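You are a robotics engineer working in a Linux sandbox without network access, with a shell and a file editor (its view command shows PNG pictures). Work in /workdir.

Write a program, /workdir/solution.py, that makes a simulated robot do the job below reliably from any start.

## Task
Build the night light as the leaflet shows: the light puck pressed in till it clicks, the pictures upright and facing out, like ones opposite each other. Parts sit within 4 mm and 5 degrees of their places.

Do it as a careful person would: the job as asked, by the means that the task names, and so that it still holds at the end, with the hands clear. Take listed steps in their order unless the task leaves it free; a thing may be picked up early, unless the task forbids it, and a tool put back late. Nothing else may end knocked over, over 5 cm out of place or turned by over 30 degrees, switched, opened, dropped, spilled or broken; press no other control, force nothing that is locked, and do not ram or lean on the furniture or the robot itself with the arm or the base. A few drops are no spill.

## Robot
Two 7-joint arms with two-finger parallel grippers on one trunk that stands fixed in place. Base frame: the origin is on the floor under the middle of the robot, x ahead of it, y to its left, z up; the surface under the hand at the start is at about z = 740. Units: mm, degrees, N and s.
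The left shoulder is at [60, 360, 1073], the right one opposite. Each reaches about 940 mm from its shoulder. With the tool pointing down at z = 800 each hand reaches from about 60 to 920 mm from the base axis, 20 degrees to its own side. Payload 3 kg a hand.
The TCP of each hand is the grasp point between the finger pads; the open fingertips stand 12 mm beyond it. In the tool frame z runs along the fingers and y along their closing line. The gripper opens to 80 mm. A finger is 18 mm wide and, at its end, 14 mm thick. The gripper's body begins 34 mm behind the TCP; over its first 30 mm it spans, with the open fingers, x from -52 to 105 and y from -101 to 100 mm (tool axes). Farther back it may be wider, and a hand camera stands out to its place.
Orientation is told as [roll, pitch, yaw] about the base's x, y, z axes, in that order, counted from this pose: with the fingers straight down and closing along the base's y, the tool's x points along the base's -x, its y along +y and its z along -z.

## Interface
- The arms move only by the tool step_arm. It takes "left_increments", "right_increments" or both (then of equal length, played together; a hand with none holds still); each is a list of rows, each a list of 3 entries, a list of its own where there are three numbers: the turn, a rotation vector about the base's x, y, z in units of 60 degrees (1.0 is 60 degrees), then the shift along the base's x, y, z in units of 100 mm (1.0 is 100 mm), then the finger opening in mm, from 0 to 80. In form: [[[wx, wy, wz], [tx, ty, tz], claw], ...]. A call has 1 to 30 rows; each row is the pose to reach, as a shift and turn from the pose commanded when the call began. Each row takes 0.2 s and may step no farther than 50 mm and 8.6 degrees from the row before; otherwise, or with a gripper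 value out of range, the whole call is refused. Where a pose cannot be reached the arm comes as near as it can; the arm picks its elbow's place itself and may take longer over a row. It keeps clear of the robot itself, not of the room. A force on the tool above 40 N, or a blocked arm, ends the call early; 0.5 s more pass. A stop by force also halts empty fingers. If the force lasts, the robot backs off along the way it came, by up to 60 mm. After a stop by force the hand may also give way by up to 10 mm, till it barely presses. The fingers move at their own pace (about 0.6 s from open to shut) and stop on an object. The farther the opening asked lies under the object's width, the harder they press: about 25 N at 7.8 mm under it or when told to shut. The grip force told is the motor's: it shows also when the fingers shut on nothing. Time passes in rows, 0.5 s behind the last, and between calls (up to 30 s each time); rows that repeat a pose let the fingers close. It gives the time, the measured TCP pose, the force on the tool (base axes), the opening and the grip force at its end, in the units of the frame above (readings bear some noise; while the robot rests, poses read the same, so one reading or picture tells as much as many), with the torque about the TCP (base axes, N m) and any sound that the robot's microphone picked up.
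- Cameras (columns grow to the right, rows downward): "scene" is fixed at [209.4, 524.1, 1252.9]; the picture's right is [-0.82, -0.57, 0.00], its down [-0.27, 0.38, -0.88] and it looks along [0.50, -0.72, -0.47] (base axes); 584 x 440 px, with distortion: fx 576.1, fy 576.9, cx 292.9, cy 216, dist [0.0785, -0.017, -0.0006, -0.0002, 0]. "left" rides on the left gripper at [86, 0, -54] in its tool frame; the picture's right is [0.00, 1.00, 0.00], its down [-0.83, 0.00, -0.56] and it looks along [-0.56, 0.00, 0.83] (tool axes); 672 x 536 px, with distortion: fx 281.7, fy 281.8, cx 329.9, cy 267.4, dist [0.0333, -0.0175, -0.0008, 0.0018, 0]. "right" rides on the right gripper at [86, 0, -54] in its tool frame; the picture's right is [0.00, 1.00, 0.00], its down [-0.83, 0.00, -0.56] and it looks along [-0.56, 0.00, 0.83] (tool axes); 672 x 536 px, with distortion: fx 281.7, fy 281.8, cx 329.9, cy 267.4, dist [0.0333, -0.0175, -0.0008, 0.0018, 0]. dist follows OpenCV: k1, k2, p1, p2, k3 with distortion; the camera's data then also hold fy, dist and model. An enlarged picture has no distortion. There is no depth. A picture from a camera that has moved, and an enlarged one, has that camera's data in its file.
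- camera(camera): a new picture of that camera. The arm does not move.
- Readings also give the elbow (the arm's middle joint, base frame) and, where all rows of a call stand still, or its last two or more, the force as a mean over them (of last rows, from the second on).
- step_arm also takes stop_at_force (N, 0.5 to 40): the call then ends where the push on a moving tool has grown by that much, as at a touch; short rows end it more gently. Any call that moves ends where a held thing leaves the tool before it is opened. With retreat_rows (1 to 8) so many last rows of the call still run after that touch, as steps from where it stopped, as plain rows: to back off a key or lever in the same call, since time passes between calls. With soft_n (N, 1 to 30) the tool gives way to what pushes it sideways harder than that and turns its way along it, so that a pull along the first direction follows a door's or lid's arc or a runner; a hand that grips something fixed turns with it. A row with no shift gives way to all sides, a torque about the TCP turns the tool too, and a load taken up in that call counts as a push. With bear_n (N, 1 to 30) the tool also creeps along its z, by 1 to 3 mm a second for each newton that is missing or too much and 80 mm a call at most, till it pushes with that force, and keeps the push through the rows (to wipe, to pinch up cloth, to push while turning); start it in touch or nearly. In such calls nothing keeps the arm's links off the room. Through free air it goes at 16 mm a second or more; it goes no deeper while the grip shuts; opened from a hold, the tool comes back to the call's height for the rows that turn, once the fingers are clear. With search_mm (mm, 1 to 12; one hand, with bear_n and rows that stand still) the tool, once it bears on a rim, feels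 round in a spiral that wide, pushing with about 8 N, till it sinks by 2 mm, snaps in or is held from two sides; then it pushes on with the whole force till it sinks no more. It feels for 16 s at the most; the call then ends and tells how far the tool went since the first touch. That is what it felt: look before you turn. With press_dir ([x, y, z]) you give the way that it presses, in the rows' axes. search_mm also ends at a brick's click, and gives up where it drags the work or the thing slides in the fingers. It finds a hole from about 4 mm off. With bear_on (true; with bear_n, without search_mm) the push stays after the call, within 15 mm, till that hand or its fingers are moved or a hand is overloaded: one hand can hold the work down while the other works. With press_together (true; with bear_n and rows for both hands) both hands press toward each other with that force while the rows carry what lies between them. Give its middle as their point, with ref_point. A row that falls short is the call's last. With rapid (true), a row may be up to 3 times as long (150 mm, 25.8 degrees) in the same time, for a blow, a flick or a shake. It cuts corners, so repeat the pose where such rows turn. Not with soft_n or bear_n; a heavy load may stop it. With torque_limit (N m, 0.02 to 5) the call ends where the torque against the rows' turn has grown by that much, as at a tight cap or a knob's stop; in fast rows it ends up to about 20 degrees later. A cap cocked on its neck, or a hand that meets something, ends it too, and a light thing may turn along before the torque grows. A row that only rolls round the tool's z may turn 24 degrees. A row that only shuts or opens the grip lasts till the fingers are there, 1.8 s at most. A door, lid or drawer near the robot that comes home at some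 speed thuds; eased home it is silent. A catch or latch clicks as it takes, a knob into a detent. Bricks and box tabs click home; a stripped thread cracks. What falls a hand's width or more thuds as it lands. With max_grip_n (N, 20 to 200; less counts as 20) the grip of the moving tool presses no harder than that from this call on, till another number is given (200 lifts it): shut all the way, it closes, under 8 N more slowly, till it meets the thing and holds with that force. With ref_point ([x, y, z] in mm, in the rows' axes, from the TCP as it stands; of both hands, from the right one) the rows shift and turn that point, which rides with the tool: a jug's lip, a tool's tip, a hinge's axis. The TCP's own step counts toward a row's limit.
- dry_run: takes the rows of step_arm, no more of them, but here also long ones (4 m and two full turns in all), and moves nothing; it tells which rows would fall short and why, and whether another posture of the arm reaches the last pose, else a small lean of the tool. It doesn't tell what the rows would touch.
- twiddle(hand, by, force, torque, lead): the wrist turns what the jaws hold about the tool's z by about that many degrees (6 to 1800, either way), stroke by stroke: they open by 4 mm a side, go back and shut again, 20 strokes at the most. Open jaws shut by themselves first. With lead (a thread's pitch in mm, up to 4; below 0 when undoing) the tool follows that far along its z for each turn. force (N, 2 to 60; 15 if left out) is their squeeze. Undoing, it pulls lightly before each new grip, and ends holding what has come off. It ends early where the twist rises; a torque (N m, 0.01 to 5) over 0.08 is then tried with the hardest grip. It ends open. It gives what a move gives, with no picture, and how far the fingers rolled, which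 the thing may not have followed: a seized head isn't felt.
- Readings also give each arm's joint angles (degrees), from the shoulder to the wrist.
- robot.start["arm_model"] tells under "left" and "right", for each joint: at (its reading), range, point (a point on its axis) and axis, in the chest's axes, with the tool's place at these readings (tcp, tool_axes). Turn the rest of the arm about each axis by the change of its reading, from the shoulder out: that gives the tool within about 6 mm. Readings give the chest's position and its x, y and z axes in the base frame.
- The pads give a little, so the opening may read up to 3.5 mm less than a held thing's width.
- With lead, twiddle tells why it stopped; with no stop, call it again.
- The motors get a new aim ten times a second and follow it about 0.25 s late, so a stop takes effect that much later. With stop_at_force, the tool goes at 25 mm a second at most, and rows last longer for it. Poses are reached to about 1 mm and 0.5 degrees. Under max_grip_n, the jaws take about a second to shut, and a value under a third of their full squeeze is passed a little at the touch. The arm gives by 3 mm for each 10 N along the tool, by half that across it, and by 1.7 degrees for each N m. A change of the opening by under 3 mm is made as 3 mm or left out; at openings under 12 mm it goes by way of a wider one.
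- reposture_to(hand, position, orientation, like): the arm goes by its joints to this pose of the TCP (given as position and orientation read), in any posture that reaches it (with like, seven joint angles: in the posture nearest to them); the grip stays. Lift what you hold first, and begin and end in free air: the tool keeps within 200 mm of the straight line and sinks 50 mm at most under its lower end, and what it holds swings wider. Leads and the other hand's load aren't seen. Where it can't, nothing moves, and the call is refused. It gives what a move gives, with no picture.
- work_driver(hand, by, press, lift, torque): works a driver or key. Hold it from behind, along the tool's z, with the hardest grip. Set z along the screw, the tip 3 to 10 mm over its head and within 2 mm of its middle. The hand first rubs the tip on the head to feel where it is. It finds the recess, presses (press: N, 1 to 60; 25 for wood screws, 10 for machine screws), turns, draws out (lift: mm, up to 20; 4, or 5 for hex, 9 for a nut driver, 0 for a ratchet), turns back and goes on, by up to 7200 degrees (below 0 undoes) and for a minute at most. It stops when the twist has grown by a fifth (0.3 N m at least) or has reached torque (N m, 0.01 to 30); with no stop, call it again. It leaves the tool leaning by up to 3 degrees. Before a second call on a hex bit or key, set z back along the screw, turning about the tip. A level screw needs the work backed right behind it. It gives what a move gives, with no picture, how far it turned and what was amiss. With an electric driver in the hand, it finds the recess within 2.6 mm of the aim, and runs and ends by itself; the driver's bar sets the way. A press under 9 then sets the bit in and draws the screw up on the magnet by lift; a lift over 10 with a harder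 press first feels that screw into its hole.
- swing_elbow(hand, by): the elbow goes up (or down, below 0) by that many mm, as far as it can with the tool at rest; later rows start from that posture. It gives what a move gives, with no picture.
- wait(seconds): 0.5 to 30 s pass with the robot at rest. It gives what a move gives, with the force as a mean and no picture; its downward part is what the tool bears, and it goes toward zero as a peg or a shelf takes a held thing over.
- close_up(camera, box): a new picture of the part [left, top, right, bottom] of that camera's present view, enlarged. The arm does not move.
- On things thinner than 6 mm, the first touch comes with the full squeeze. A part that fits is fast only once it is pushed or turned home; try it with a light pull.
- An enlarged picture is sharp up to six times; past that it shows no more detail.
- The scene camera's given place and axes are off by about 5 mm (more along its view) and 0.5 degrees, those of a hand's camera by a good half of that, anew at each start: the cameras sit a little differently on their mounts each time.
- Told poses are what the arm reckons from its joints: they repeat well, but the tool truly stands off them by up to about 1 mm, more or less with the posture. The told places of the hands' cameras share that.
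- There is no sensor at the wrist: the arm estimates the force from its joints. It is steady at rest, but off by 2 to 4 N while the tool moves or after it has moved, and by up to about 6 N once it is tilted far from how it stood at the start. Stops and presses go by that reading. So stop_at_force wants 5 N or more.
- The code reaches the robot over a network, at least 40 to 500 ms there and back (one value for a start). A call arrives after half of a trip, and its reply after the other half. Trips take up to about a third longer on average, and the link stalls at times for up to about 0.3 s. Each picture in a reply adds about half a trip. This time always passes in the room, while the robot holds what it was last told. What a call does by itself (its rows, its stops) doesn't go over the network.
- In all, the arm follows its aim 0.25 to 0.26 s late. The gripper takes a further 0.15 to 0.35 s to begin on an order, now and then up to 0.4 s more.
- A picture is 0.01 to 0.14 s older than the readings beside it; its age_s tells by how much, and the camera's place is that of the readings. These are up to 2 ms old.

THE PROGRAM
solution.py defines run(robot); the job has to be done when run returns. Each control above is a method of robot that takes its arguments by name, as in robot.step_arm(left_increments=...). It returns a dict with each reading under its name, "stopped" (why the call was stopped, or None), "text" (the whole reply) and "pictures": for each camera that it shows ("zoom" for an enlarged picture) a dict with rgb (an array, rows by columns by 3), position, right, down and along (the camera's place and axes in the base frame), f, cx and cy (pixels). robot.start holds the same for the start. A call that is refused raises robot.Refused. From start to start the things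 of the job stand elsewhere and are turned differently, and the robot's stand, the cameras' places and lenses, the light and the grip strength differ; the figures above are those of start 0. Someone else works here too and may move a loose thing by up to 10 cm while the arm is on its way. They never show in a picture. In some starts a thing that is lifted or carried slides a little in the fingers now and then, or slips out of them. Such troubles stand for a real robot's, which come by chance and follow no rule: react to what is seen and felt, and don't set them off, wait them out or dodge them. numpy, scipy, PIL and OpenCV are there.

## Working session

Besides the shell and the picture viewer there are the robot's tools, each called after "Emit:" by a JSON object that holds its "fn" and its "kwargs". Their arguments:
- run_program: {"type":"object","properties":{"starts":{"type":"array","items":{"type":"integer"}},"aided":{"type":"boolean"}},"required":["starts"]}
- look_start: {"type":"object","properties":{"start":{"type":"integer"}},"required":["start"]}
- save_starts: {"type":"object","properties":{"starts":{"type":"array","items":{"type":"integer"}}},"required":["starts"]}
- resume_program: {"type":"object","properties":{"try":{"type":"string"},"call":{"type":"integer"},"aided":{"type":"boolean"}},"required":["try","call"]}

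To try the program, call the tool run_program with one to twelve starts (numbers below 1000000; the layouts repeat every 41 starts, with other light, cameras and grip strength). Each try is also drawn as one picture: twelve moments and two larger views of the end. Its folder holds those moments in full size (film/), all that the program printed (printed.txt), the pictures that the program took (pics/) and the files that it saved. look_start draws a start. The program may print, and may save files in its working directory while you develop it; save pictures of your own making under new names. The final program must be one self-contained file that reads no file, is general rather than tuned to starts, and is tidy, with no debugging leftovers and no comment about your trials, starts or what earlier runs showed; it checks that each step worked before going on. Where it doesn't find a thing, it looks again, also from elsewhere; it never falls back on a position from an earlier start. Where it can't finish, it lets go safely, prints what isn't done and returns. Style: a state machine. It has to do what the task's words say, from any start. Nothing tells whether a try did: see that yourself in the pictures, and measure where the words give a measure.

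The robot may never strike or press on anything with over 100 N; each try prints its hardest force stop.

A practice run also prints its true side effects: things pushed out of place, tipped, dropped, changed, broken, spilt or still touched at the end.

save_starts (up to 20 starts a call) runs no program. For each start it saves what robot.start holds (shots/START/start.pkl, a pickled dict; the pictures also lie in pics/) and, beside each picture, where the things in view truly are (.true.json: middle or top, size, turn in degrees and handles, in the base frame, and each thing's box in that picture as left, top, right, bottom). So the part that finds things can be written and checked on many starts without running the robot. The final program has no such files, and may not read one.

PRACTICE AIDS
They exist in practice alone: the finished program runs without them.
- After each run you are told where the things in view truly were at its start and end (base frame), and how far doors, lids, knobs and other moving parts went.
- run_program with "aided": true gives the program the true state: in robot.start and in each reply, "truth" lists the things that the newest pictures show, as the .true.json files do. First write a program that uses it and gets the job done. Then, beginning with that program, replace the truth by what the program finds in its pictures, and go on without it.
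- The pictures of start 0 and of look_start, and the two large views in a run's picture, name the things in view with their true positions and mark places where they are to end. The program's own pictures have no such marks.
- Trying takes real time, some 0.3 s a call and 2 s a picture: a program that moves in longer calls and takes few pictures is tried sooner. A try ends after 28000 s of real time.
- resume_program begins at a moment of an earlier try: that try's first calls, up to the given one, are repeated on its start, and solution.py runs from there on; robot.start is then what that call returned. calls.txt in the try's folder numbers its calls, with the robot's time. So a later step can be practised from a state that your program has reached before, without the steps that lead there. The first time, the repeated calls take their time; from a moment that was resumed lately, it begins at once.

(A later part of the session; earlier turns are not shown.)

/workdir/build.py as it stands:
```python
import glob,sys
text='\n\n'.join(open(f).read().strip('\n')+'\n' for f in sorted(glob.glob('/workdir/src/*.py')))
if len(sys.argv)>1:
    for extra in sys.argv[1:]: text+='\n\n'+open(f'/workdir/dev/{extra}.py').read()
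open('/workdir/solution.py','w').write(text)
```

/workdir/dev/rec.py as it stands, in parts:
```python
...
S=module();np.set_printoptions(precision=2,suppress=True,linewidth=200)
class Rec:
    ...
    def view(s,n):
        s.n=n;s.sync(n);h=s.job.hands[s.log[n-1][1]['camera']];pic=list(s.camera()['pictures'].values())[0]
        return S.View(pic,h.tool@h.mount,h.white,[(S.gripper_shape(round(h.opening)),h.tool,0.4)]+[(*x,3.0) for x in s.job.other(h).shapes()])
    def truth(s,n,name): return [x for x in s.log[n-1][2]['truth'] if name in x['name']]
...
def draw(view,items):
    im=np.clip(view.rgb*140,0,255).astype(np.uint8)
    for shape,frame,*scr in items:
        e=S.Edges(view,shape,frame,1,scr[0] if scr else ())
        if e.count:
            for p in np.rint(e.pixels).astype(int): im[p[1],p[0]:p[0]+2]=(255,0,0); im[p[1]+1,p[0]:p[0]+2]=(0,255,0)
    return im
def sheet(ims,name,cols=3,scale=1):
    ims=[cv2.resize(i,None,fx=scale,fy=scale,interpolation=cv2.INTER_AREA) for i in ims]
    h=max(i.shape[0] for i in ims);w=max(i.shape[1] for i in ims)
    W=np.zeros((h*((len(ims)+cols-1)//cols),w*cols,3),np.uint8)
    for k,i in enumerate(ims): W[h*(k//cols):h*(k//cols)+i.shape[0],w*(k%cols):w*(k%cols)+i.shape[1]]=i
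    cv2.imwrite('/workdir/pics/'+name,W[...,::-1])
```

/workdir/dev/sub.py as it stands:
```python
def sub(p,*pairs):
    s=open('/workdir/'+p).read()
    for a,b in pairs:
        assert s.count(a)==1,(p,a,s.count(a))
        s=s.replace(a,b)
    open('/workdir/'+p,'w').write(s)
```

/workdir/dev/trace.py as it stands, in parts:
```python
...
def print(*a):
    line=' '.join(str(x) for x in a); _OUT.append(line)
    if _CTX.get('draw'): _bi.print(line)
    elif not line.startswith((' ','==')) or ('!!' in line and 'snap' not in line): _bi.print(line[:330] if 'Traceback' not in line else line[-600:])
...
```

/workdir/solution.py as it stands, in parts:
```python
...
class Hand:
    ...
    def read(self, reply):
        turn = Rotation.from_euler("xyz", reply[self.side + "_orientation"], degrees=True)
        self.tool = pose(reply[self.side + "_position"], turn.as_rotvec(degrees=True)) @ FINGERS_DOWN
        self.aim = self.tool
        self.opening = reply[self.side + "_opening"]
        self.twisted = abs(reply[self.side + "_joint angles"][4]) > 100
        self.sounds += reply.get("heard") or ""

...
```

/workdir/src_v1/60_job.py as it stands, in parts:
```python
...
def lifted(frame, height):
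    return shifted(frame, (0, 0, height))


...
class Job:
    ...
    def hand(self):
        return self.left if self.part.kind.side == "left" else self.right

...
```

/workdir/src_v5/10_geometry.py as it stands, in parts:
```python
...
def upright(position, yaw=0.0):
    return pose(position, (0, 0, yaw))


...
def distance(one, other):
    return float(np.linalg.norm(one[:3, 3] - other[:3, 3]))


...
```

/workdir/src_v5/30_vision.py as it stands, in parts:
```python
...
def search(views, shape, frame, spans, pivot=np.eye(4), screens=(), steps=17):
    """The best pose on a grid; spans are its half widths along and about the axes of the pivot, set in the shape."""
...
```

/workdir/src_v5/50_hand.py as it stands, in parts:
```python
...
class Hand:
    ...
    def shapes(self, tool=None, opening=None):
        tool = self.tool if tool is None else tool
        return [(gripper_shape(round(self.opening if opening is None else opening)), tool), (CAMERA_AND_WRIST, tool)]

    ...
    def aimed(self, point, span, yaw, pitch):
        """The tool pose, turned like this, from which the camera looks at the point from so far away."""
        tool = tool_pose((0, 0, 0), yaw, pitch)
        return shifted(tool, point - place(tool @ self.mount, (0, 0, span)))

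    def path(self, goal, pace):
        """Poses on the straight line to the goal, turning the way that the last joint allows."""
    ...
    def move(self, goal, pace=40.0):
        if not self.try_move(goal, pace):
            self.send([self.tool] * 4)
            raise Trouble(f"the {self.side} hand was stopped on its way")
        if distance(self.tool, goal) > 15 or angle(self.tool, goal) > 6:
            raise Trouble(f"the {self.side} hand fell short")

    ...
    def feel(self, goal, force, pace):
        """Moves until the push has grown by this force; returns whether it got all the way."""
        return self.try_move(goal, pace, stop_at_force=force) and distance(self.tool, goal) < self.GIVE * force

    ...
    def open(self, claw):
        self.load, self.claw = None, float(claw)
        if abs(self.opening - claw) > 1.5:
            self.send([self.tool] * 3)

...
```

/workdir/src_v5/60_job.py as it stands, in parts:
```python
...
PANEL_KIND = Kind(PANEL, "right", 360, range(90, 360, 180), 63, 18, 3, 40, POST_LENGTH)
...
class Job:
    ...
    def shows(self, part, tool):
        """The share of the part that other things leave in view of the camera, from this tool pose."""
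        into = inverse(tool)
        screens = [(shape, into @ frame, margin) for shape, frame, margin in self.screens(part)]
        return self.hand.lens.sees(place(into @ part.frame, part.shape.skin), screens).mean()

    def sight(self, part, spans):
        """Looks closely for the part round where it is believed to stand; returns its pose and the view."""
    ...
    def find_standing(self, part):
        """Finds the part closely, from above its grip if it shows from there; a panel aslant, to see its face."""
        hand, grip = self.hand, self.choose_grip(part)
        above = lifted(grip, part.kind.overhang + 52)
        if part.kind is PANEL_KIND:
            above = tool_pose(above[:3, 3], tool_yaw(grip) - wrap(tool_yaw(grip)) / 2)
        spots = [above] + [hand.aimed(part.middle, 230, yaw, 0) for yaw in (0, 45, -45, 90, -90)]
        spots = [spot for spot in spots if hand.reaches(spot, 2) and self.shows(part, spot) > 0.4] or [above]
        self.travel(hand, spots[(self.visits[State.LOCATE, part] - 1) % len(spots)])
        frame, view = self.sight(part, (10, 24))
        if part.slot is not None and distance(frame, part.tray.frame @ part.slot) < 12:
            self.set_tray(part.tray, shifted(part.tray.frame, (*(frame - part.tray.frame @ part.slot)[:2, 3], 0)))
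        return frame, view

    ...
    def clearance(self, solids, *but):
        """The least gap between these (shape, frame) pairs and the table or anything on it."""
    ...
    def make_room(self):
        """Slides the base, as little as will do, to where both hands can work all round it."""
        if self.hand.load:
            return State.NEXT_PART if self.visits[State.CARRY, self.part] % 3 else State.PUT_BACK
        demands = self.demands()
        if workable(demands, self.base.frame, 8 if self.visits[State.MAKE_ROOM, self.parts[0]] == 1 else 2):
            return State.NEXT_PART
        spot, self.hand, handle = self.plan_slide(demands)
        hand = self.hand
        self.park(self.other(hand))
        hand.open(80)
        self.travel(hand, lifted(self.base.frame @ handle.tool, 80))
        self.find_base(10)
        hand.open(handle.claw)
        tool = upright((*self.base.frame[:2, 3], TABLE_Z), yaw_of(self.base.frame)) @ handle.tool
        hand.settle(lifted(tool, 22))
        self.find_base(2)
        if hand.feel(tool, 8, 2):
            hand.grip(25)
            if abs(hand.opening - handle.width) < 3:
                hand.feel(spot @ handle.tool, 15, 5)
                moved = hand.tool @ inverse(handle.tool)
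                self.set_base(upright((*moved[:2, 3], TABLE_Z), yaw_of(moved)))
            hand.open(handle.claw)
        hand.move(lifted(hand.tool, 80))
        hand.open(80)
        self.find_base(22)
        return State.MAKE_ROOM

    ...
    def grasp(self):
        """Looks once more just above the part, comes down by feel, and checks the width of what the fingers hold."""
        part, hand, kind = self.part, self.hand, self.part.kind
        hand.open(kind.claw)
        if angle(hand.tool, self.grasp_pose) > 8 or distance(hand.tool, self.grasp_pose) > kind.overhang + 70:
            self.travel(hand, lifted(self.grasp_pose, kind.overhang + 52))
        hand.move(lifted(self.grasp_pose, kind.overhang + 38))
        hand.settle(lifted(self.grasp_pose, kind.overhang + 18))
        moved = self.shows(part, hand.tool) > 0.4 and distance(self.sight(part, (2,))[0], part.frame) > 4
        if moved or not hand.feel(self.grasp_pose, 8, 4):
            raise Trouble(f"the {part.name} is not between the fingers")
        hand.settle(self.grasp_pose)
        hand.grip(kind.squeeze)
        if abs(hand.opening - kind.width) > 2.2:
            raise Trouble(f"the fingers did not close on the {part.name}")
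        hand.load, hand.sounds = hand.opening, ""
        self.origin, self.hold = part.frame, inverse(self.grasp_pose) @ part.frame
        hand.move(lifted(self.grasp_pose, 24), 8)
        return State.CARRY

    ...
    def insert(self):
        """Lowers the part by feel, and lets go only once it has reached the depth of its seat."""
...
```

Emit:
{"fn": "run_program", "kwargs": {"starts": [24,147,188,61,62,104,64,66,67,68,69,70], "aided": true}}

```text
start 24: the program ran to its end; ended at 507 s after 387 calls; force stops 0; side effects: none; picture: runs/034_start24/film.png
truly, at the start (base frame, mm): lamp base middle [840.0, 44.0, 750.0], turned 107.0 degrees; yellow diffuser middle [711.0, 184.0, 772.0], turned 59.0 degrees; lamp post middle [786.0, 296.0, 794.0], turned -90.0 degrees; lamp post middle [786.0, 252.0, 794.0], turned -90.0 degrees; lamp post middle [786.0, 208.0, 794.0], turned -90.0 degrees; lamp post middle [786.0, 164.0, 794.0], turned -90.0 degrees; whale panel middle [817.0, -134.0, 785.0], turned -86.0 degrees; jellyfish panel middle [771.0, -137.0, 785.0], turned -86.0 degrees; jellyfish panel middle [679.0, -143.0, 785.0], turned -86.0 degrees; whale panel middle [725.0, -140.0, 785.0], turned -86.0 degrees; lamp roof middle [755.0, -257.0, 768.0], turned -86.0 degrees; light puck middle [673.0, 286.0, 761.0], turned 42.0 degrees; green lamp tray middle [752.0, -205.0, 751.0], turned -86.0 degrees; beige lamp tray middle [731.0, 230.0, 749.0], turned -90.0 degrees
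truly, at the end (base frame, mm): lamp base middle [695.0, 25.0, 750.0], turned 109.0 degrees; yellow diffuser middle [695.0, 24.0, 800.0], turned 48.0 degrees; lamp post middle [639.0, 52.0, 796.0], turned -71.0 degrees; lamp post middle [667.0, -31.0, 796.0], turned 19.0 degrees; lamp post middle [722.0, 81.0, 796.0], turned 17.0 degrees; lamp post middle [751.0, -3.0, 796.0], turned 19.0 degrees; whale panel middle [680.0, 67.0, 801.0], turned -161.0 degrees; jellyfish panel middle [653.0, 11.0, 801.0], turned -71.0 degrees; jellyfish panel middle [737.0, 39.0, 801.0], turned 109.0 degrees; whale panel middle [710.0, -17.0, 801.0], turned 18.0 degrees; lamp roof middle [695.0, 25.0, 862.0], turned -161.0 degrees; light puck middle [695.0, 25.0, 771.0], turned 30.0 degrees
LOCATE: the diffuser is not where it was
The night light is built.

start 147: the program ran to its end; ended at 501 s after 378 calls; force stops 0; side effects: none; picture: runs/034_start147/film.png
truly, at the start (base frame, mm): lamp base middle [840.0, 44.0, 750.0], turned 107.0 degrees; yellow diffuser middle [711.0, 184.0, 772.0], turned 59.0 degrees; lamp post middle [786.0, 296.0, 794.0], turned -90.0 degrees; lamp post middle [786.0, 252.0, 794.0], turned -90.0 degrees; lamp post middle [786.0, 208.0, 794.0], turned -90.0 degrees; lamp post middle [786.0, 164.0, 794.0], turned -90.0 degrees; whale panel middle [817.0, -134.0, 785.0], turned -86.0 degrees; jellyfish panel middle [771.0, -137.0, 785.0], turned -86.0 degrees; jellyfish panel middle [679.0, -143.0, 785.0], turned -86.0 degrees; whale panel middle [725.0, -140.0, 785.0], turned -86.0 degrees; lamp roof middle [755.0, -257.0, 768.0], turned -86.0 degrees; light puck middle [673.0, 286.0, 761.0], turned 42.0 degrees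; beige lamp tray middle [731.0, 230.0, 749.0], turned -90.0 degrees; green lamp tray middle [752.0, -205.0, 751.0], turned -86.0 degrees
truly, at the end (base frame, mm): lamp base middle [713.0, 21.0, 750.0], turned 109.0 degrees; yellow diffuser middle [714.0, 22.0, 800.0], turned 33.0 degrees; lamp post middle [658.0, 48.0, 796.0], turned -72.0 degrees; lamp post middle [686.0, -35.0, 796.0], turned 19.0 degrees; lamp post middle [741.0, 77.0, 796.0], turned 19.0 degrees; lamp post middle [769.0, -7.0, 796.0], turned 19.0 degrees; whale panel middle [699.0, 63.0, 801.0], turned -162.0 degrees; jellyfish panel middle [672.0, 7.0, 801.0], turned -71.0 degrees; jellyfish panel middle [756.0, 35.0, 801.0], turned 109.0 degrees; whale panel middle [728.0, -20.0, 801.0], turned 18.0 degrees; lamp roof middle [713.0, 21.0, 863.0], turned -161.0 degrees; light puck middle [713.0, 21.0, 771.0], turned 31.0 degrees
The night light is built.

start 188: the program ran to its end; ended at 477 s after 376 calls; force stops 0; side effects: none; picture: runs/034_start188/film.png
truly, at the start (base frame, mm): lamp base middle [840.0, 44.0, 750.0], turned 107.0 degrees; yellow diffuser middle [711.0, 184.0, 772.0], turned 59.0 degrees; lamp post middle [786.0, 296.0, 794.0], turned -90.0 degrees; lamp post middle [786.0, 252.0, 794.0], turned -90.0 degrees; lamp post middle [786.0, 208.0, 794.0], turned -90.0 degrees; lamp post middle [786.0, 164.0, 794.0], turned -90.0 degrees; whale panel middle [817.0, -134.0, 785.0], turned -86.0 degrees; jellyfish panel middle [771.0, -137.0, 785.0], turned -86.0 degrees; jellyfish panel middle [679.0, -143.0, 785.0], turned -86.0 degrees; whale panel middle [725.0, -140.0, 785.0], turned -86.0 degrees; lamp roof middle [755.0,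 -257.0, 768.0], turned -86.0 degrees; light puck middle [673.0, 286.0, 761.0], turned 42.0 degrees; beige lamp tray middle [731.0, 230.0, 749.0], turned -90.0 degrees; green lamp tray middle [752.0, -205.0, 751.0], turned -86.0 degrees
truly, at the end (base frame, mm): lamp base middle [697.0, 21.0, 750.0], turned 109.0 degrees; yellow diffuser middle [697.0, 21.0, 800.0], turned 49.0 degrees; lamp post middle [641.0, 48.0, 796.0], turned -71.0 degrees; lamp post middle [670.0, -35.0, 796.0], turned 20.0 degrees; lamp post middle [724.0, 77.0, 796.0], turned 20.0 degrees; lamp post middle [753.0, -6.0, 796.0], turned 19.0 degrees; whale panel middle [682.0, 63.0, 801.0], turned -161.0 degrees; jellyfish panel middle [655.0, 7.0, 801.0], turned -70.0 degrees; jellyfish panel middle [738.0, 36.0, 801.0], turned 110.0 degrees; whale panel middle [712.0, -20.0, 801.0], turned 19.0 degrees; lamp roof middle [697.0, 22.0, 862.0], turned -161.0 degrees; light puck middle [697.0, 21.0, 771.0], turned 30.0 degrees
The night light is built.

start 61: the program ran to its end; ended at 489 s after 390 calls; force stops 0; side effects: none; picture: runs/034_start61/film.png
truly, at the start (base frame, mm): lamp base middle [704.0, 2.0, 750.0], turned -168.0 degrees; yellow diffuser middle [718.0, 154.0, 772.0], turned -33.0 degrees; lamp post middle [786.0, 296.0, 794.0], turned -90.0 degrees; lamp post middle [786.0, 252.0, 794.0], turned -90.0 degrees; lamp post middle [786.0, 208.0, 794.0], turned -90.0 degrees; lamp post middle [786.0, 164.0, 794.0], turned -90.0 degrees; whale panel middle [810.0, -180.0, 785.0], turned -94.0 degrees; jellyfish panel middle [764.0, -177.0, 785.0], turned -94.0 degrees; jellyfish panel middle [672.0, -171.0, 785.0], turned -94.0 degrees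; whale panel middle [718.0, -174.0, 785.0], turned -94.0 degrees; lamp roof middle [733.0, -293.0, 768.0], turned -94.0 degrees; light puck middle [691.0, 270.0, 761.0], turned -90.0 degrees; green lamp tray middle [737.0, -241.0, 751.0], turned -94.0 degrees; beige lamp tray middle [731.0, 230.0, 749.0], turned -90.0 degrees
truly, at the end (base frame, mm): lamp base middle [696.0, 11.0, 750.0], turned -161.0 degrees; yellow diffuser middle [696.0, 11.0, 800.0], turned -118.0 degrees; lamp post middle [640.0, 38.0, 796.0], turned -70.0 degrees; lamp post middle [669.0, -45.0, 796.0], turned 18.0 degrees; lamp post middle [723.0, 67.0, 796.0], turned 19.0 degrees; lamp post middle [752.0, -17.0, 796.0], turned 19.0 degrees; whale panel middle [682.0, 53.0, 801.0], turned -161.0 degrees; jellyfish panel middle [655.0, -4.0, 801.0], turned -70.0 degrees; jellyfish panel middle [738.0, 25.0, 801.0], turned 109.0 degrees; whale panel middle [710.0, -32.0, 801.0], turned 19.0 degrees; lamp roof middle [696.0, 11.0, 862.0], turned -161.0 degrees; light puck middle [696.0, 11.0, 771.0], turned -102.0 degrees
The night light is built.

start 62: the program ran to its end; ended at 466 s after 382 calls; force stops 0; side effects: none; picture: runs/034_start62/film.png
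truly, at the start (base frame, mm): lamp base middle [708.0, 46.0, 750.0], turned -107.0 degrees; yellow diffuser middle [621.0, 208.0, 772.0], turned -164.0 degrees; lamp post middle [736.0, 346.0, 794.0], turned -90.0 degrees; lamp post middle [736.0, 302.0, 794.0], turned -90.0 degrees; lamp post middle [736.0, 258.0, 794.0], turned -90.0 degrees; lamp post middle [736.0, 214.0, 794.0], turned -90.0 degrees; whale panel middle [755.0, -130.0, 785.0], turned -87.0 degrees; jellyfish panel middle [709.0, -132.0, 785.0], turned -87.0 degrees; jellyfish panel middle [617.0, -137.0, 785.0], turned -87.0 degrees; whale panel middle [663.0, -135.0, 785.0], turned -87.0 degrees; lamp roof middle [692.0, -251.0, 768.0], turned -87.0 degrees; light puck middle [615.0, 277.0, 761.0], turned -104.0 degrees; green lamp tray middle [689.0, -200.0, 751.0], turned -87.0 degrees; beige lamp tray middle [681.0, 280.0, 749.0], turned -90.0 degrees
truly, at the end (base frame, mm): lamp base middle [678.0, 41.0, 750.0], turned -136.0 degrees; yellow diffuser middle [679.0, 41.0, 800.0], turned -165.0 degrees; lamp post middle [679.0, 104.0, 796.0], turned -135.0 degrees; lamp post middle [616.0, 42.0, 796.0], turned -45.0 degrees; lamp post middle [741.0, 40.0, 796.0], turned -46.0 degrees; lamp post middle [677.0, -21.0, 796.0], turned -46.0 degrees; whale panel middle [710.0, 73.0, 801.0], turned 134.0 degrees; jellyfish panel middle [647.0, 73.0, 801.0], turned -136.0 degrees; jellyfish panel middle [709.0, 10.0, 801.0], turned 44.0 degrees; whale panel middle [646.0, 11.0, 801.0], turned -46.0 degrees; lamp roof middle [678.0, 41.0, 863.0], turned -135.0 degrees; light puck middle [678.0, 41.0, 771.0], turned -106.0 degrees; beige lamp tray middle [681.0, 281.0, 749.0], turned -90.0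 degrees
The night light is built.

start 104: the program ran to its end; ended at 516 s after 384 calls; force stops 0; side effects: none; picture: runs/034_start104/film.png
truly, at the start (base frame, mm): lamp base middle [840.0, -89.0, 750.0], turned -127.0 degrees; yellow diffuser middle [704.0, 77.0, 772.0], turned 96.0 degrees; lamp post middle [788.0, 189.0, 794.0], turned -94.0 degrees; lamp post middle [785.0, 145.0, 794.0], turned -94.0 degrees; lamp post middle [781.0, 101.0, 794.0], turned -94.0 degrees; lamp post middle [778.0, 57.0, 794.0], turned -94.0 degrees; whale panel middle [802.0, -258.0, 785.0], turned -95.0 degrees; jellyfish panel middle [756.0, -253.0, 785.0], turned -95.0 degrees; jellyfish panel middle [665.0, -245.0, 785.0], turned -95.0 degrees; whale panel middle [711.0, -249.0, 785.0], turned -95.0 degrees; lamp roof middle [722.0, -369.0, 768.0], turned -95.0 degrees; light puck middle [691.0, 170.0, 761.0], turned -94.0 degrees; green lamp tray middle [727.0, -317.0, 751.0], turned -95.0 degrees; beige lamp tray middle [728.0, 127.0, 749.0], turned -94.0 degrees
truly, at the end (base frame, mm): lamp base middle [662.0, -71.0, 750.0], turned -129.0 degrees; yellow diffuser middle [662.0, -71.0, 800.0], turned 88.0 degrees; lamp post middle [656.0, -9.0, 796.0], turned -128.0 degrees; lamp post middle [600.0, -77.0, 796.0], turned -39.0 degrees; lamp post middle [725.0, -65.0, 796.0], turned -39.0 degrees; lamp post middle [668.0, -133.0, 796.0], turned -40.0 degrees; whale panel middle [691.0, -37.0, 801.0], turned 140.0 degrees; jellyfish panel middle [628.0, -43.0, 801.0], turned -130.0 degrees; jellyfish panel middle [697.0, -98.0, 801.0], turned 51.0 degrees; whale panel middle [634.0, -104.0, 801.0], turned -39.0 degrees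; lamp roof middle [663.0, -71.0, 862.0], turned -129.0 degrees; light puck middle [662.0, -71.0, 771.0], turned -103.0 degrees
The night light is built.

start 64: the program ran to its end; ended at 680 s after 415 calls; force stops 0; side effects: none; picture: runs/034_start64/film.png
truly, at the start (base frame, mm): lamp base middle [689.0, -2.0, 750.0], turned -176.0 degrees; yellow diffuser middle [647.0, 201.0, 772.0], turned 9.0 degrees; lamp post middle [686.0, 246.0, 794.0], turned -90.0 degrees; lamp post middle [686.0, 202.0, 794.0], turned -90.0 degrees; lamp post middle [686.0, 158.0, 794.0], turned -90.0 degrees; lamp post middle [686.0, 114.0, 794.0], turned -90.0 degrees; whale panel middle [720.0, -241.0, 785.0], turned -101.0 degrees; jellyfish panel middle [675.0, -233.0, 785.0], turned -101.0 degrees; jellyfish panel middle [585.0, -215.0, 785.0], turned -101.0 degrees; whale panel middle [630.0, -224.0, 785.0], turned -101.0 degrees; lamp roof middle [630.0, -344.0, 768.0], turned -101.0 degrees; light puck middle [591.0, 220.0, 761.0], turned -90.0 degrees; green lamp tray middle [640.0, -293.0, 751.0], turned -101.0 degrees; beige lamp tray middle [631.0, 180.0, 749.0], turned -90.0 degrees
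truly, at the end (base frame, mm): lamp base middle [681.0, -11.0, 750.0], turned -159.0 degrees; yellow diffuser middle [681.0, -12.0, 800.0], turned 165.0 degrees; lamp post middle [624.0, 14.0, 796.0], turned -70.0 degrees; lamp post middle [656.0, -68.0, 796.0], turned 21.0 degrees; lamp post middle [706.0, 45.0, 796.0], turned 21.0 degrees; lamp post middle [738.0, -37.0, 796.0], turned 21.0 degrees; whale panel middle [665.0, 30.0, 801.0], turned -159.0 degrees; jellyfish panel middle [640.0, -28.0, 801.0], turned -69.0 degrees; jellyfish panel middle [722.0, 4.0, 801.0], turned 111.0 degrees; whale panel middle [696.0, -52.0, 801.0], turned 21.0 degrees; lamp roof middle [680.0, -11.0, 862.0], turned -159.0 degrees; light puck middle [681.0, -11.0, 771.0], turned -99.0 degrees; green lamp tray middle [637.0, -293.0, 751.0], turned -101.0 degrees; beige lamp tray middle [631.0, 181.0, 749.0], turned -90.0 degrees
GRASP: the panel is not between the fingers
The night light is built.

start 66: the program ran to its end; ended at 533 s after 387 calls; force stops 0; side effects: none; picture: runs/034_start66/film.png
truly, at the start (base frame, mm): lamp base middle [725.0, -126.0, 750.0], turned -171.0 degrees; yellow diffuser middle [634.0, 69.0, 772.0], turned 26.0 degrees; lamp post middle [726.0, 194.0, 794.0], turned -95.0 degrees; lamp post middle [722.0, 150.0, 794.0], turned -95.0 degrees; lamp post middle [719.0, 107.0, 794.0], turned -95.0 degrees; lamp post middle [715.0, 63.0, 794.0], turned -95.0 degrees; whale panel middle [774.0, -289.0, 785.0], turned -86.0 degrees; jellyfish panel middle [728.0, -292.0, 785.0], turned -86.0 degrees; jellyfish panel middle [637.0, -300.0, 785.0], turned -86.0 degrees; whale panel middle [683.0, -296.0, 785.0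], turned -86.0 degrees; lamp roof middle [715.0, -412.0, 768.0], turned -86.0 degrees; light puck middle [629.0, 177.0, 761.0], turned -95.0 degrees; beige lamp tray middle [666.0, 133.0, 749.0], turned -95.0 degrees; green lamp tray middle [711.0, -360.0, 751.0], turned -86.0 degrees
truly, at the end (base frame, mm): lamp base middle [644.0, -69.0, 750.0], turned -173.0 degrees; yellow diffuser middle [644.0, -69.0, 800.0], turned 17.0 degrees; lamp post middle [595.0, -30.0, 796.0], turned -83.0 degrees; lamp post middle [606.0, -118.0, 796.0], turned 6.0 degrees; lamp post middle [682.0, -20.0, 796.0], turned 6.0 degrees; lamp post middle [693.0, -107.0, 796.0], turned 6.0 degrees; whale panel middle [639.0, -25.0, 801.0], turned -173.0 degrees; jellyfish panel middle [601.0, -74.0, 801.0], turned -83.0 degrees; jellyfish panel middle [688.0, -64.0, 801.0], turned 97.0 degrees; whale panel middle [649.0, -113.0, 801.0], turned 7.0 degrees; lamp roof middle [643.0, -69.0, 862.0], turned -83.0 degrees; light puck middle [644.0, -69.0, 771.0], turned -103.0 degrees; green lamp tray middle [710.0, -360.0, 751.0], turned -85.0 degrees
The night light is built.

start 67: the program ran to its end; ended at 517 s after 375 calls; force stops 0; side effects: none; picture: runs/034_start67/film.png
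truly, at the start (base frame, mm): lamp base middle [682.0, -88.0, 750.0], turned -18.0 degrees; yellow diffuser middle [666.0, 57.0, 772.0], turned 85.0 degrees; lamp post middle [741.0, 192.0, 794.0], turned -88.0 degrees; lamp post middle [743.0, 148.0, 794.0], turned -88.0 degrees; lamp post middle [744.0, 104.0, 794.0], turned -88.0 degrees; lamp post middle [746.0, 60.0, 794.0], turned -88.0 degrees; whale panel middle [751.0, -262.0, 785.0], turned -84.0 degrees; jellyfish panel middle [705.0, -267.0, 785.0], turned -84.0 degrees; jellyfish panel middle [614.0, -277.0, 785.0], turned -84.0 degrees; whale panel middle [660.0, -272.0, 785.0], turned -84.0 degrees; lamp roof middle [695.0, -387.0, 768.0], turned -84.0 degrees; light puck middle [647.0, 162.0, 761.0], turned -88.0 degrees; green lamp tray middle [690.0, -335.0, 751.0], turned -84.0 degrees; beige lamp tray middle [689.0, 124.0, 749.0], turned -88.0 degrees
truly, at the end (base frame, mm): lamp base middle [652.0, -71.0, 750.0], turned -19.0 degrees; yellow diffuser middle [651.0, -71.0, 800.0], turned 81.0 degrees; lamp post middle [624.0, -15.0, 796.0], turned -109.0 degrees; lamp post middle [596.0, -98.0, 796.0], turned -19.0 degrees; lamp post middle [708.0, -43.0, 796.0], turned -19.0 degrees; lamp post middle [680.0, -126.0, 796.0], turned -19.0 degrees; whale panel middle [665.0, -29.0, 801.0], turned 162.0 degrees; jellyfish panel middle [610.0, -57.0, 801.0], turned -108.0 degrees; jellyfish panel middle [693.0, -84.0, 801.0], turned 72.0 degrees; whale panel middle [638.0, -112.0, 801.0], turned -18.0 degrees; lamp roof middle [652.0, -71.0, 862.0], turned -109.0 degrees; light puck middle [652.0, -71.0, 771.0], turned -95.0 degrees; green lamp tray middle [688.0, -335.0, 751.0], turned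 -84.0 degrees
The night light is built.

start 68: the program ran to its end; ended at 497 s after 387 calls; force stops 0; side effects: none; picture: runs/034_start68/film.png
truly, at the start (base frame, mm): lamp base middle [715.0, -35.0, 750.0], turned 156.0 degrees; yellow diffuser middle [721.0, 120.0, 772.0], turned -119.0 degrees; lamp post middle [788.0, 248.0, 794.0], turned -95.0 degrees; lamp post middle [784.0, 204.0, 794.0], turned -95.0 degrees; lamp post middle [780.0, 160.0, 794.0], turned -95.0 degrees; lamp post middle [776.0, 117.0, 794.0], turned -95.0 degrees; whale panel middle [810.0, -239.0, 785.0], turned -99.0 degrees; jellyfish panel middle [765.0, -232.0, 785.0], turned -99.0 degrees; jellyfish panel middle [674.0, -219.0, 785.0], turned -99.0 degrees; whale panel middle [719.0, -226.0, 785.0], turned -99.0 degrees; lamp roof middle [724.0, -346.0, 768.0], turned -99.0 degrees; light puck middle [691.0, 231.0, 761.0], turned -95.0 degrees; green lamp tray middle [732.0, -294.0, 751.0], turned -99.0 degrees; beige lamp tray middle [727.0, 187.0, 749.0], turned -95.0 degrees
truly, at the end (base frame, mm): lamp base middle [684.0, -22.0, 750.0], turned 125.0 degrees; yellow diffuser middle [684.0, -23.0, 800.0], turned -144.0 degrees; lamp post middle [695.0, 39.0, 796.0], turned -143.0 degrees; lamp post middle [623.0, -12.0, 796.0], turned -55.0 degrees; lamp post middle [746.0, -33.0, 796.0], turned -55.0 degrees; lamp post middle [673.0, -84.0, 796.0], turned -55.0 degrees; whale panel middle [721.0, 3.0, 801.0], turned 125.0 degrees; jellyfish panel middle [659.0, 14.0, 801.0], turned -145.0 degrees; jellyfish panel middle [709.0, -58.0, 801.0], turned 35.0 degrees; whale panel middle [648.0, -48.0, 801.0], turned -55.0 degrees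; lamp roof middle [684.0, -22.0, 862.0], turned -145.0 degrees; light puck middle [684.0, -22.0, 771.0], turned -105.0 degrees
MAKE_ROOM: the base is not where it was
The night light is built.

start 69: the program ran to its end; ended at 570 s after 370 calls; force stops 0; side effects: none; picture: runs/034_start69/film.png
truly, at the start (base frame, mm): lamp base middle [661.0, -38.0, 750.0], turned -76.0 degrees; yellow diffuser middle [565.0, 201.0, 772.0], turned 81.0 degrees; lamp post middle [681.0, 245.0, 794.0], turned -86.0 degrees; lamp post middle [684.0, 201.0, 794.0], turned -86.0 degrees; lamp post middle [687.0, 157.0, 794.0], turned -86.0 degrees; lamp post middle [690.0, 113.0, 794.0], turned -86.0 degrees; whale panel middle [700.0, -237.0, 785.0], turned -79.0 degrees; jellyfish panel middle [655.0, -245.0, 785.0], turned -79.0 degrees; jellyfish panel middle [565.0, -263.0, 785.0], turned -79.0 degrees; whale panel middle [610.0, -254.0, 785.0], turned -79.0 degrees; lamp roof middle [654.0, -366.0, 768.0], turned -79.0 degrees; light puck middle [635.0, 211.0, 761.0], turned -7.0 degrees; green lamp tray middle [645.0, -314.0, 751.0], turned -79.0 degrees; beige lamp tray middle [631.0, 175.0, 749.0], turned -86.0 degrees
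truly, at the end (base frame, mm): lamp base middle [663.0, -40.0, 750.0], turned -76.0 degrees; yellow diffuser middle [663.0, -39.0, 800.0], turned 80.0 degrees; lamp post middle [609.0, -8.0, 796.0], turned -76.0 degrees; lamp post middle [631.0, -93.0, 796.0], turned 14.0 degrees; lamp post middle [695.0, 14.0, 796.0], turned 14.0 degrees; lamp post middle [716.0, -72.0, 796.0], turned 14.0 degrees; whale panel middle [653.0, 4.0, 801.0], turned -166.0 degrees; jellyfish panel middle [620.0, -50.0, 801.0], turned -76.0 degrees; whale panel middle [674.0, -82.0, 801.0], turned 14.0 degrees; lamp roof middle [664.0, -40.0, 863.0], turned -76.0 degrees; light puck middle [663.0, -40.0, 771.0], turned 14.0 degrees; green lamp tray middle [643.0, -314.0, 751.0], turned -80.0 degrees; beige lamp tray middle [631.0, 175.0, 749.0], turned -86.0 degrees
LOCATE: the left hand fell short
The night light is built.

start 70: the program ran to its end; ended at 555 s after 400 calls; force stops 0; side effects: none; picture: runs/034_start70/film.png
truly, at the start (base frame, mm): lamp base middle [721.0, 16.0, 750.0], turned 3.0 degrees; yellow diffuser middle [696.0, 171.0, 772.0], turned 8.0 degrees; lamp post middle [786.0, 296.0, 794.0], turned -90.0 degrees; lamp post middle [786.0, 252.0, 794.0], turned -90.0 degrees; lamp post middle [786.0, 208.0, 794.0], turned -90.0 degrees; lamp post middle [786.0, 164.0, 794.0], turned -90.0 degrees; whale panel middle [813.0, -166.0, 785.0], turned -100.0 degrees; jellyfish panel middle [767.0, -158.0, 785.0], turned -100.0 degrees; jellyfish panel middle [677.0, -143.0, 785.0], turned -100.0 degrees; whale panel middle [722.0, -151.0, 785.0], turned -100.0 degrees; lamp roof middle [725.0, -271.0, 768.0], turned -100.0 degrees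; light puck middle [691.0, 270.0, 761.0], turned -90.0 degrees; green lamp tray middle [734.0, -220.0, 751.0], turned -100.0 degrees; beige lamp tray middle [731.0, 230.0, 749.0], turned -90.0 degrees
truly, at the end (base frame, mm): lamp base middle [695.0, 17.0, 750.0], turned 20.0 degrees; yellow diffuser middle [695.0, 17.0, 800.0], turned -2.0 degrees; lamp post middle [639.0, 44.0, 796.0], turned -71.0 degrees; lamp post middle [669.0, -39.0, 796.0], turned 20.0 degrees; lamp post middle [721.0, 74.0, 796.0], turned 20.0 degrees; lamp post middle [751.0, -9.0, 796.0], turned 18.0 degrees; whale panel middle [680.0, 59.0, 801.0], turned -160.0 degrees; jellyfish panel middle [653.0, 3.0, 801.0], turned -70.0 degrees; jellyfish panel middle [737.0, 32.0, 801.0], turned 110.0 degrees; whale panel middle [710.0, -23.0, 801.0], turned 20.0 degrees; lamp roof middle [695.0, 18.0, 863.0], turned -161.0 degrees; light puck middle [695.0, 17.0, 771.0], turned -100.0 degrees
  !![358] r [ 724.2 -271.1  911.9] [-0.4 -0.2 80.4] F [ 2.7  0.  -0.6] o 0.0 23.3  stopped in row 3 (right hand): the held thing left the tool; the commanded pose is now the measured one  q [ -8  32  18  99 -12  50 -65]
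CARRY: the right hand lost its part
The night light is built.
```

```bash
cd /workdir; python3 dev/judge.py runs/034_* | grep -v 'leaflet\|spool\|coil\|hub\|lamp base\|parts tray' | cut -c1-160
```

```text
## 034_start104 OK (12 seen) ['60:snap'] calls 384 t 516.4 {'withdraw': 1}
## 034_start147 OK (12 seen) ['54:snap'] calls 378 t 501.3 {'withdraw': 1}
## 034_start188 OK (12 seen) ['56:snap'] calls 376 t 477.4 {'withdraw': 1}
## 034_start24 OK (12 seen) ['56:snap'] calls 387 t 506.9 {'locate': 12, 'make_room': 3, 'next_part': 13, 'survey': 2, 'withdraw': 1}
      [63] yellow diffuser [677, 233, 772] yaw 60 tilt 0
      [64] yellow diffuser [672, 239, 772] yaw 59 tilt 0
## 034_start61 OK (12 seen) ['59:snap'] calls 390 t 489.3 {'withdraw': 1}
## 034_start62 OK (13 seen) ['55:snap'] calls 382 t 465.9 {'withdraw': 1}
      [330] lamp roof [689, -251, 768] yaw -88 tilt 0
## 034_start64 OK (14 seen) ['53:snap'] calls 415 t 679.4 {'grasp': 12, 'locate': 12, 'make_room': 3, 'next_part': 13, 'seek': 1, 'survey': 2, 'withdraw': 1}
      [361] lamp roof [627, -344, 768] yaw -101 tilt 0
      [361] green lamp tray [637, -293, 751] yaw -101 tilt 0
## 034_start66 OK (13 seen) ['61:snap'] calls 387 t 533.3 {'withdraw': 1}
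## 034_start67 OK (13 seen) ['52:snap'] calls 375 t 516.5 {'withdraw': 1}
## 034_start68 OK (12 seen) ['70:snap'] calls 387 t 497.0 {'make_room': 3, 'survey': 2, 'withdraw': 1}
## 034_start69 OK (14 seen) ['51:snap'] calls 370 t 570.3 {'locate': 12, 'next_part': 13, 'survey': 2, 'withdraw': 1}
## 034_start70 OK (12 seen) ['52:snap'] calls 400 t 554.9 {'carry': 12, 'grasp': 12, 'locate': 12, 'make_room': 3, 'next_part': 13, 'survey': 2, 'withdraw': 1}
      [358] lamp roof [713, -269, 769] yaw -107 tilt 0
```

```bash
cd /workdir; grep -B16 -A4 'GRASP: the panel' runs/034_start64/trace.txt | cut -c1-215; echo; grep -B7 -A6 'fell short' runs/034_start69/trace.txt | cut -c1-200
```

```text
    shows panel 0.64
    shows panel 0.64
    shows panel 0.64
    shows panel 0.64
    shows panel 0.64
    [314] r [ 717.8 -240.2  879.5] [-0.1 -0.2 39.9] F [-0.5 -1.   0.1] o 80.0 0.1    q [  5  34   6 100  -4  46 -27]
    fit[315] PANEL at [ 720.04 -240.83  744.18] yaw -11.2 lean [0. 0.] moved [ 1.59 -0.49  0.18] [ 0.    0.   -1.17] support 0.86
== grasp panel [315] cpu 34
    [316] r [ 717.7 -240.   879.4] [-0.1 -0.2 40. ] F [-0.3 -0.8  0.2] o 17.6 0.1    q [  5  34   6 100  -4  46 -27]
    [317] r [ 719.7 -240.7  878.4] [ 0.   0.3 79. ] F [-0.4 -0.1 -0.2] o 17.6 0.1    q [ -1  35  13  99 -10  48 -62]
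    [318] r [ 720.8 -241.2  866. ] [ 0.  -0.1 78.8] F [ 0.4 -0.2 -0.4] o 17.6 0.0    q [ -1  36  13  99 -10  46 -62]
    [319] r [ 719.6 -240.4  845.9] [-0.1 -0.1 78.8] F [ 0.5 -1.8  1.5] o 17.6 0.0    q [ -1  38  12  99 -11  44 -62]
    [320] r [ 720.4 -240.7  844.1] [ 0.1  0.3 78.8] F [ 1.  -0.9  0.4] o 17.6 0.0    q [  0  38  12  98 -11  44 -62]
    [321] r [ 720.2 -241.   845.3] [ 0.  -0.1 78.8] F [ 0.9 -0.6 -0.3] o 17.6 0.1    q [ -1  38  12  99 -11  44 -62]
    shows panel 0.64
    fit[322] PANEL at [ 718.64 -246.32  744.2 ] yaw -11.0 lean [0. 0.] moved [-1.4  -5.49  0.02] [0.   0.   0.15] support 0.85
GRASP: the panel is not between the fingers
== survey panel [322] cpu 34
    [323] r [ 720.2 -241.   845.3] [ 0.  -0.1 78.8] F [ 0.8 -0.7 -0.3] o 25.6 0.1    q [ -1  38  12  99 -11  44 -62]
    [324] r [ 720.5 -241.   940.6] [-0.1 -0.2 78.8] F [ 0.3 -1.  -0.4] o 25.6 0.1    q [ -2  30  14  98  -8  54 -64]
    [325] r [ 720.1 -240.8  940.3] [ 0.  -0.2 78.8] F [ 0.4 -0.5 -0.7] o 79.5 0.0    q [ -2  30  14  98  -8  54 -64]

    shows puck 1.00
    shows puck 1.00
    shows puck 1.00
    shows puck 1.00
    shows puck 1.00
    [8] l [635.9 211.  875.3] [ -0.3 -26.  -30. ] F [-1.1 -0.3  1.6] o 80.0 0.0    q [ -6  22  21 134  13   1 -31]
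    [9] l [638.1 212.  847.4] [  2.7 -27.3 -30.7] F [-5.8  0.1 28.4] o 79.8 0.0    q [  0  27  16 133  12  -6 -30]
LOCATE: the left hand fell short
== survey puck [9] cpu 13
    [10] l [638.2 212.3 939.3] [  2.7 -26.9 -30.5] F [-0.4 -0.3 -0.6] o 80.0 0.0    q [ -1  13  16 135  11   6 -27]
    [11] l [ 700.7  200.6 1070.4] [-0.1  0.1  0.1] F [-0.4  0.1 -0.1] o 80.0 0.1    q [11 20  3 92 -1 69 15]
    [12] r [ 699.7 -129.6 1071.4] [-0.2  0.  -0.1] F [-0.7  0.3  1.2] o 80.0 0.0    q [11 24 11 86 -5 71 23]
    fit[14] PUCK at [659.83 -43.69 753.94] yaw 15.0 lean [-0. -0.] moved [-0.17 -3.69 -0.06] [-0. -0. -0.] support 0.40
    fit[14] PUCK at [634.24 209.44 743.44] yaw -0.0 lean [-0. -0.] moved [-0.76 -0.56 -0.56] [-0. -0. -0.] support 0.94
```

```bash
cd /workdir; python3 - <<'E'
import sys; sys.path.insert(0,'dev')
from sub import sub
sub('src/60_job.py',
('''        spots = [above] + [hand.aimed(''','''        while self.clearance(hand.shapes(above)) < 10:
            above = lifted(above, 10)
        spots = [above] + [hand.aimed('''),
('lifted(self.base.frame @ handle.tool, 80)','lifted(self.base.frame @ handle.tool, 100)'),
('''        hand.move(lifted(hand.tool, 80))
''','''        hand.move(lifted(hand.tool, 100))
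'''))
from rec import *
r=Rec('runs/034_start64')
print([(x['name'],x['centre'],x['yaw']) for n in (315,322) for x in r.truth(n,'panel') if x['centre'][1]<-150])
a=S.upright((720.04,-240.83,744.18),-11.2); b=S.upright((718.64,-246.32,744.2),-11)
v1,v2=r.view(315),r.view(322)
sheet([draw(v1,[(S.PANEL,a)]),draw(v2,[(S.PANEL,a)]),draw(v2,[(S.PANEL,b)])],'a.png',3,0.75)
E
```

```text
[('whale panel', [719.0, -241.0, 785.0], -101.0), ('whale panel', [719.0, -241.0, 785.0], -101.0)]
```

View /workdir/pics/a.png

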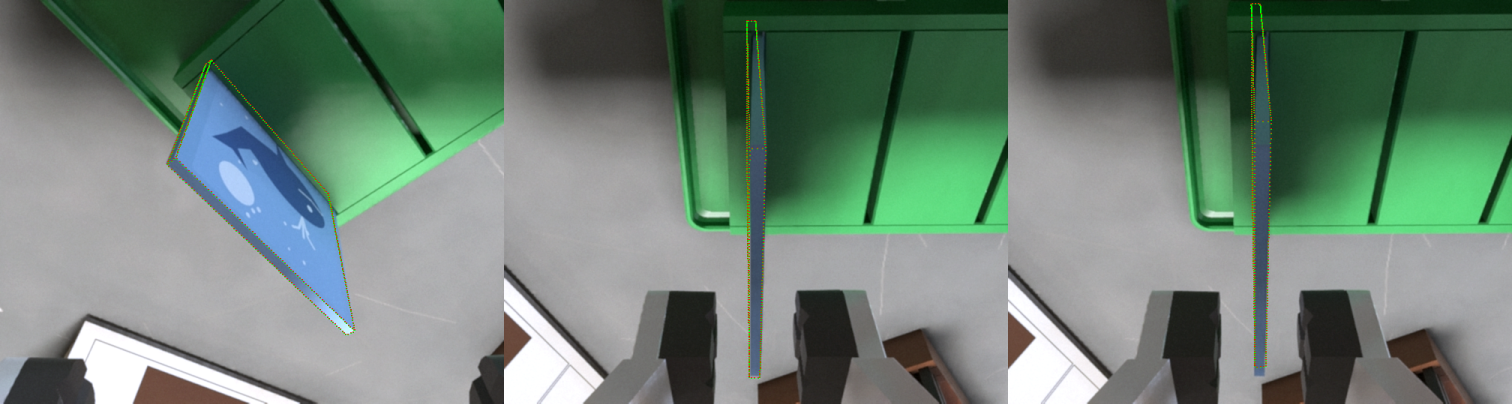

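```bash
cd /workdir; python3 - <<'E'
import sys; sys.path.insert(0,'dev')
from sub import sub
sub('src/60_job.py',
('''        moved = self.shows(part, hand.tool) > 0.4 and distance(self.sight(part, (2,))[0], part.frame) > 4
        if moved or not hand.feel(self.grasp_pose, 8, 4):
''','''        seen = self.sight(part, (2,))[0] if self.shows(part, hand.tool) > 0.4 else part.frame
        if distance(seen, part.frame) > (8 if kind is PANEL_KIND else 4) or not hand.feel(self.grasp_pose, 8, 4):
'''))
E
cat > dev/knocks.py <<'E'
import sys,re,numpy as np,collections
hard=collections.defaultdict(list)
for run in sys.argv[1:]:
    st=''
    for l in open(run+'/trace.txt'):
        if l.startswith('=='): st=' '.join(l.split()[1:3])
        m=re.search(r'\[(\d+)\] ([lr]) \[(.*?)\] .*? F \[(.*?)\]',l)
        if m:
            f=np.linalg.norm(np.array(m.group(4).split(),float)); hard[st.split()[0]].append(f)
            if f>9 and not st.startswith(('press','insert')): print(run[5:],st,m.group(1),m.group(3),'F',m.group(4),'feel' if 'stop_at' in l else '')
print({k:round(max(v)) for k,v in hard.items()})
E
python3 dev/knocks.py runs/026_* runs/027_* runs/034_* | cut -c1-200
```

```text
034_start69 locate puck 9 638.1 212.  847.4 F -5.8  0.1 28.4 
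{'survey': 4, 'make_room': 5, 'next_part': 4, 'locate': 29, 'grasp': 5, 'carry': 5, 'align': 5, 'insert': 11, 'press': 28, 'check': 6, 'withdraw': 4, 'seek': 4}
```

```bash
cd /workdir; python3 build.py; awk 'length>120 {print FILENAME": "FNR}' solution.py; python3 - <<'E'
import ast,re,collections
src=open('/workdir/solution.py').read(); t=ast.parse(src)
names=collections.Counter(re.findall(r'[A-Za-z_]\w*',src))
defs=[n.name for n in ast.walk(t) if isinstance(n,(ast.FunctionDef,ast.ClassDef))]+[x.id for n in ast.walk(t) if isinstance(n,ast.Assign) for y in n.targets for x in ast.walk(y) if isinstance(x,ast.Name)]+[x.attr for n in ast.walk(t) if isinstance(n,ast.Assign) for y in n.targets for x in ast.walk(y) if isinstance(x,ast.Attribute)]
print('used once:',sorted({d for d in defs if names[d]==1}))
print([l.strip() for l in src.split('\n') if re.search(r'\bopen\((?!80|kind|min|part|self|handle)|truth|pickle|print\(',l)])
E
wc -l solution.py; sed -n '/def plan_slide/,/def watch/p' solution.py; sed -n '/def make_room/,/def next_part/p' solution.py
```

```text
used once: ['align', 'carry', 'check', 'give_up', 'grasp', 'insert', 'locate', 'make_room', 'next_part', 'press', 'seek', 'survey', 'withdraw']
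['print(f"{state.name}: {trouble}")', 'print("Not fitted: " + ", ".join(missing) if missing else "The night light is built.")']
1573 solution.py
    def plan_slide(self, demands):
        """The nearest free spot for the base at which both hands can work all round it, with a hand and a handle.

        Where no single slide gets there, the spot is just nearer to the robot.
        """
        start, usable = self.base.frame, []
        lamp = [self.base, *[part for part in self.parts if part.fitted]]
        for hand in sorted(self.hands.values(), key=lambda each: -each.sign * start[1, 3]):
            for handle in self.handles(hand):
                leeway = self.clearance(hand.shapes(start @ handle.tool, handle.claw), handle.thing)
                if leeway > 4 and hand.works_at(start @ handle.tool, 5):
                    usable.append((hand, handle, min(10, leeway - 1)))
        moves = sorted(itertools.product(range(-300, 21, 10), range(-150, 151, 10), range(-36, 37, 6)),
                       key=lambda move: math.hypot(move[0], move[1]) + 1.5 * abs(move[2]))
        aims = [(move, demands, margin) for margin in (16, 6) for move in moves]
        aims += [(move, [], 10) for move in moves if move[0] <= -100]

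        def room(frame):
            return min(gap_between(BASE, frame, thing.shape, thing.frame) for thing in self.things(*lamp))

        at_start = room(start)
        for (x, y, turn), needs, margin in aims:
            spot = shifted(start, (x, y, 0)) @ upright((0, 0, 0), turn)
            on_table = place(spot, BASE.corners)[:, 0].min() > self.table_edge + 30
            if not (on_table and workable(needs, spot, margin) and room(spot) > margin):
                continue
            way = [between(start, spot, share) for share in np.linspace(0, 1, 6)]
            if any(room(frame) < min(margin / 2, at_start - 1) for frame in way):
                continue
            for hand, handle, leeway in usable:
                if (handle.width or not turn) and hand.reaches(spot @ handle.tool) and all(
                        self.clearance(hand.shapes(frame @ handle.tool, handle.claw), *lamp) > leeway for frame in way):
                    return spot, hand, handle
        raise Trouble("there is no spot for the base that both hands reach")

    # Getting about

    def cruise_height(self, hand, *tools):
        """The height of the TCP at which the hand and its load pass over everything."""
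        carried = (self.part,) if hand.load else ()
        tops = [place(thing.frame, thing.shape.corners)[:, 2].max() for thing in self.things(*carried)]
        corners = np.vstack([shape.corners for shape, _ in hand.shapes()]
                            + [place(self.hold, part.shape.corners) for part in carried])
        hanging = -min((corners @ tool[2, :3]).min() for tool in tools)
        return max(tops, default=TABLE_Z + 150) + 18 + sum(part.kind.overhang for part in carried) + hanging

    def travel(self, hand, goal):
        height = max(self.cruise_height(hand, hand.tool, goal), min(hand.tool[2, 3], goal[2, 3]))
        hand.rise_to(height)
        if hand.twisted and not hand.load:
            hand.unwind()
        hand.cross_to(lifted(goal, max(height - goal[2, 3], 0)))
        if goal[2, 3] < height:
            hand.move(goal)

    def park(self, hand):
        if distance(hand.tool, hand.rest) > 20:
            self.travel(hand, hand.rest)

    def watch(self):
    def make_room(self):
        """Slides the base, as little as will do, to where both hands can work all round it."""
        if self.hand.load:
            return State.NEXT_PART if self.visits[State.CARRY, self.part] % 3 else State.PUT_BACK
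        demands = self.demands()
        if workable(demands, self.base.frame, 8 if self.visits[State.MAKE_ROOM, self.parts[0]] == 1 else 2):
            return State.NEXT_PART
        spot, self.hand, handle = self.plan_slide(demands)
        hand = self.hand
        self.park(self.other(hand))
        hand.open(80)
        self.travel(hand, lifted(self.base.frame @ handle.tool, 100))
        self.find_base(10)
        hand.open(handle.claw)
        tool = upright((*self.base.frame[:2, 3], TABLE_Z), yaw_of(self.base.frame)) @ handle.tool
        hand.settle(lifted(tool, 22))
        self.find_base(2)
        if hand.feel(tool, 8, 2):
            hand.grip(25)
            if abs(hand.opening - handle.width) < 3:
                hand.feel(spot @ handle.tool, 15, 5)
                moved = hand.tool @ inverse(handle.tool)
                self.set_base(upright((*moved[:2, 3], TABLE_Z), yaw_of(moved)))
            hand.open(handle.claw)
        hand.move(lifted(hand.tool, 100))
        hand.open(80)
        self.find_base(22)
        return State.MAKE_ROOM

    def next_part(self):
```

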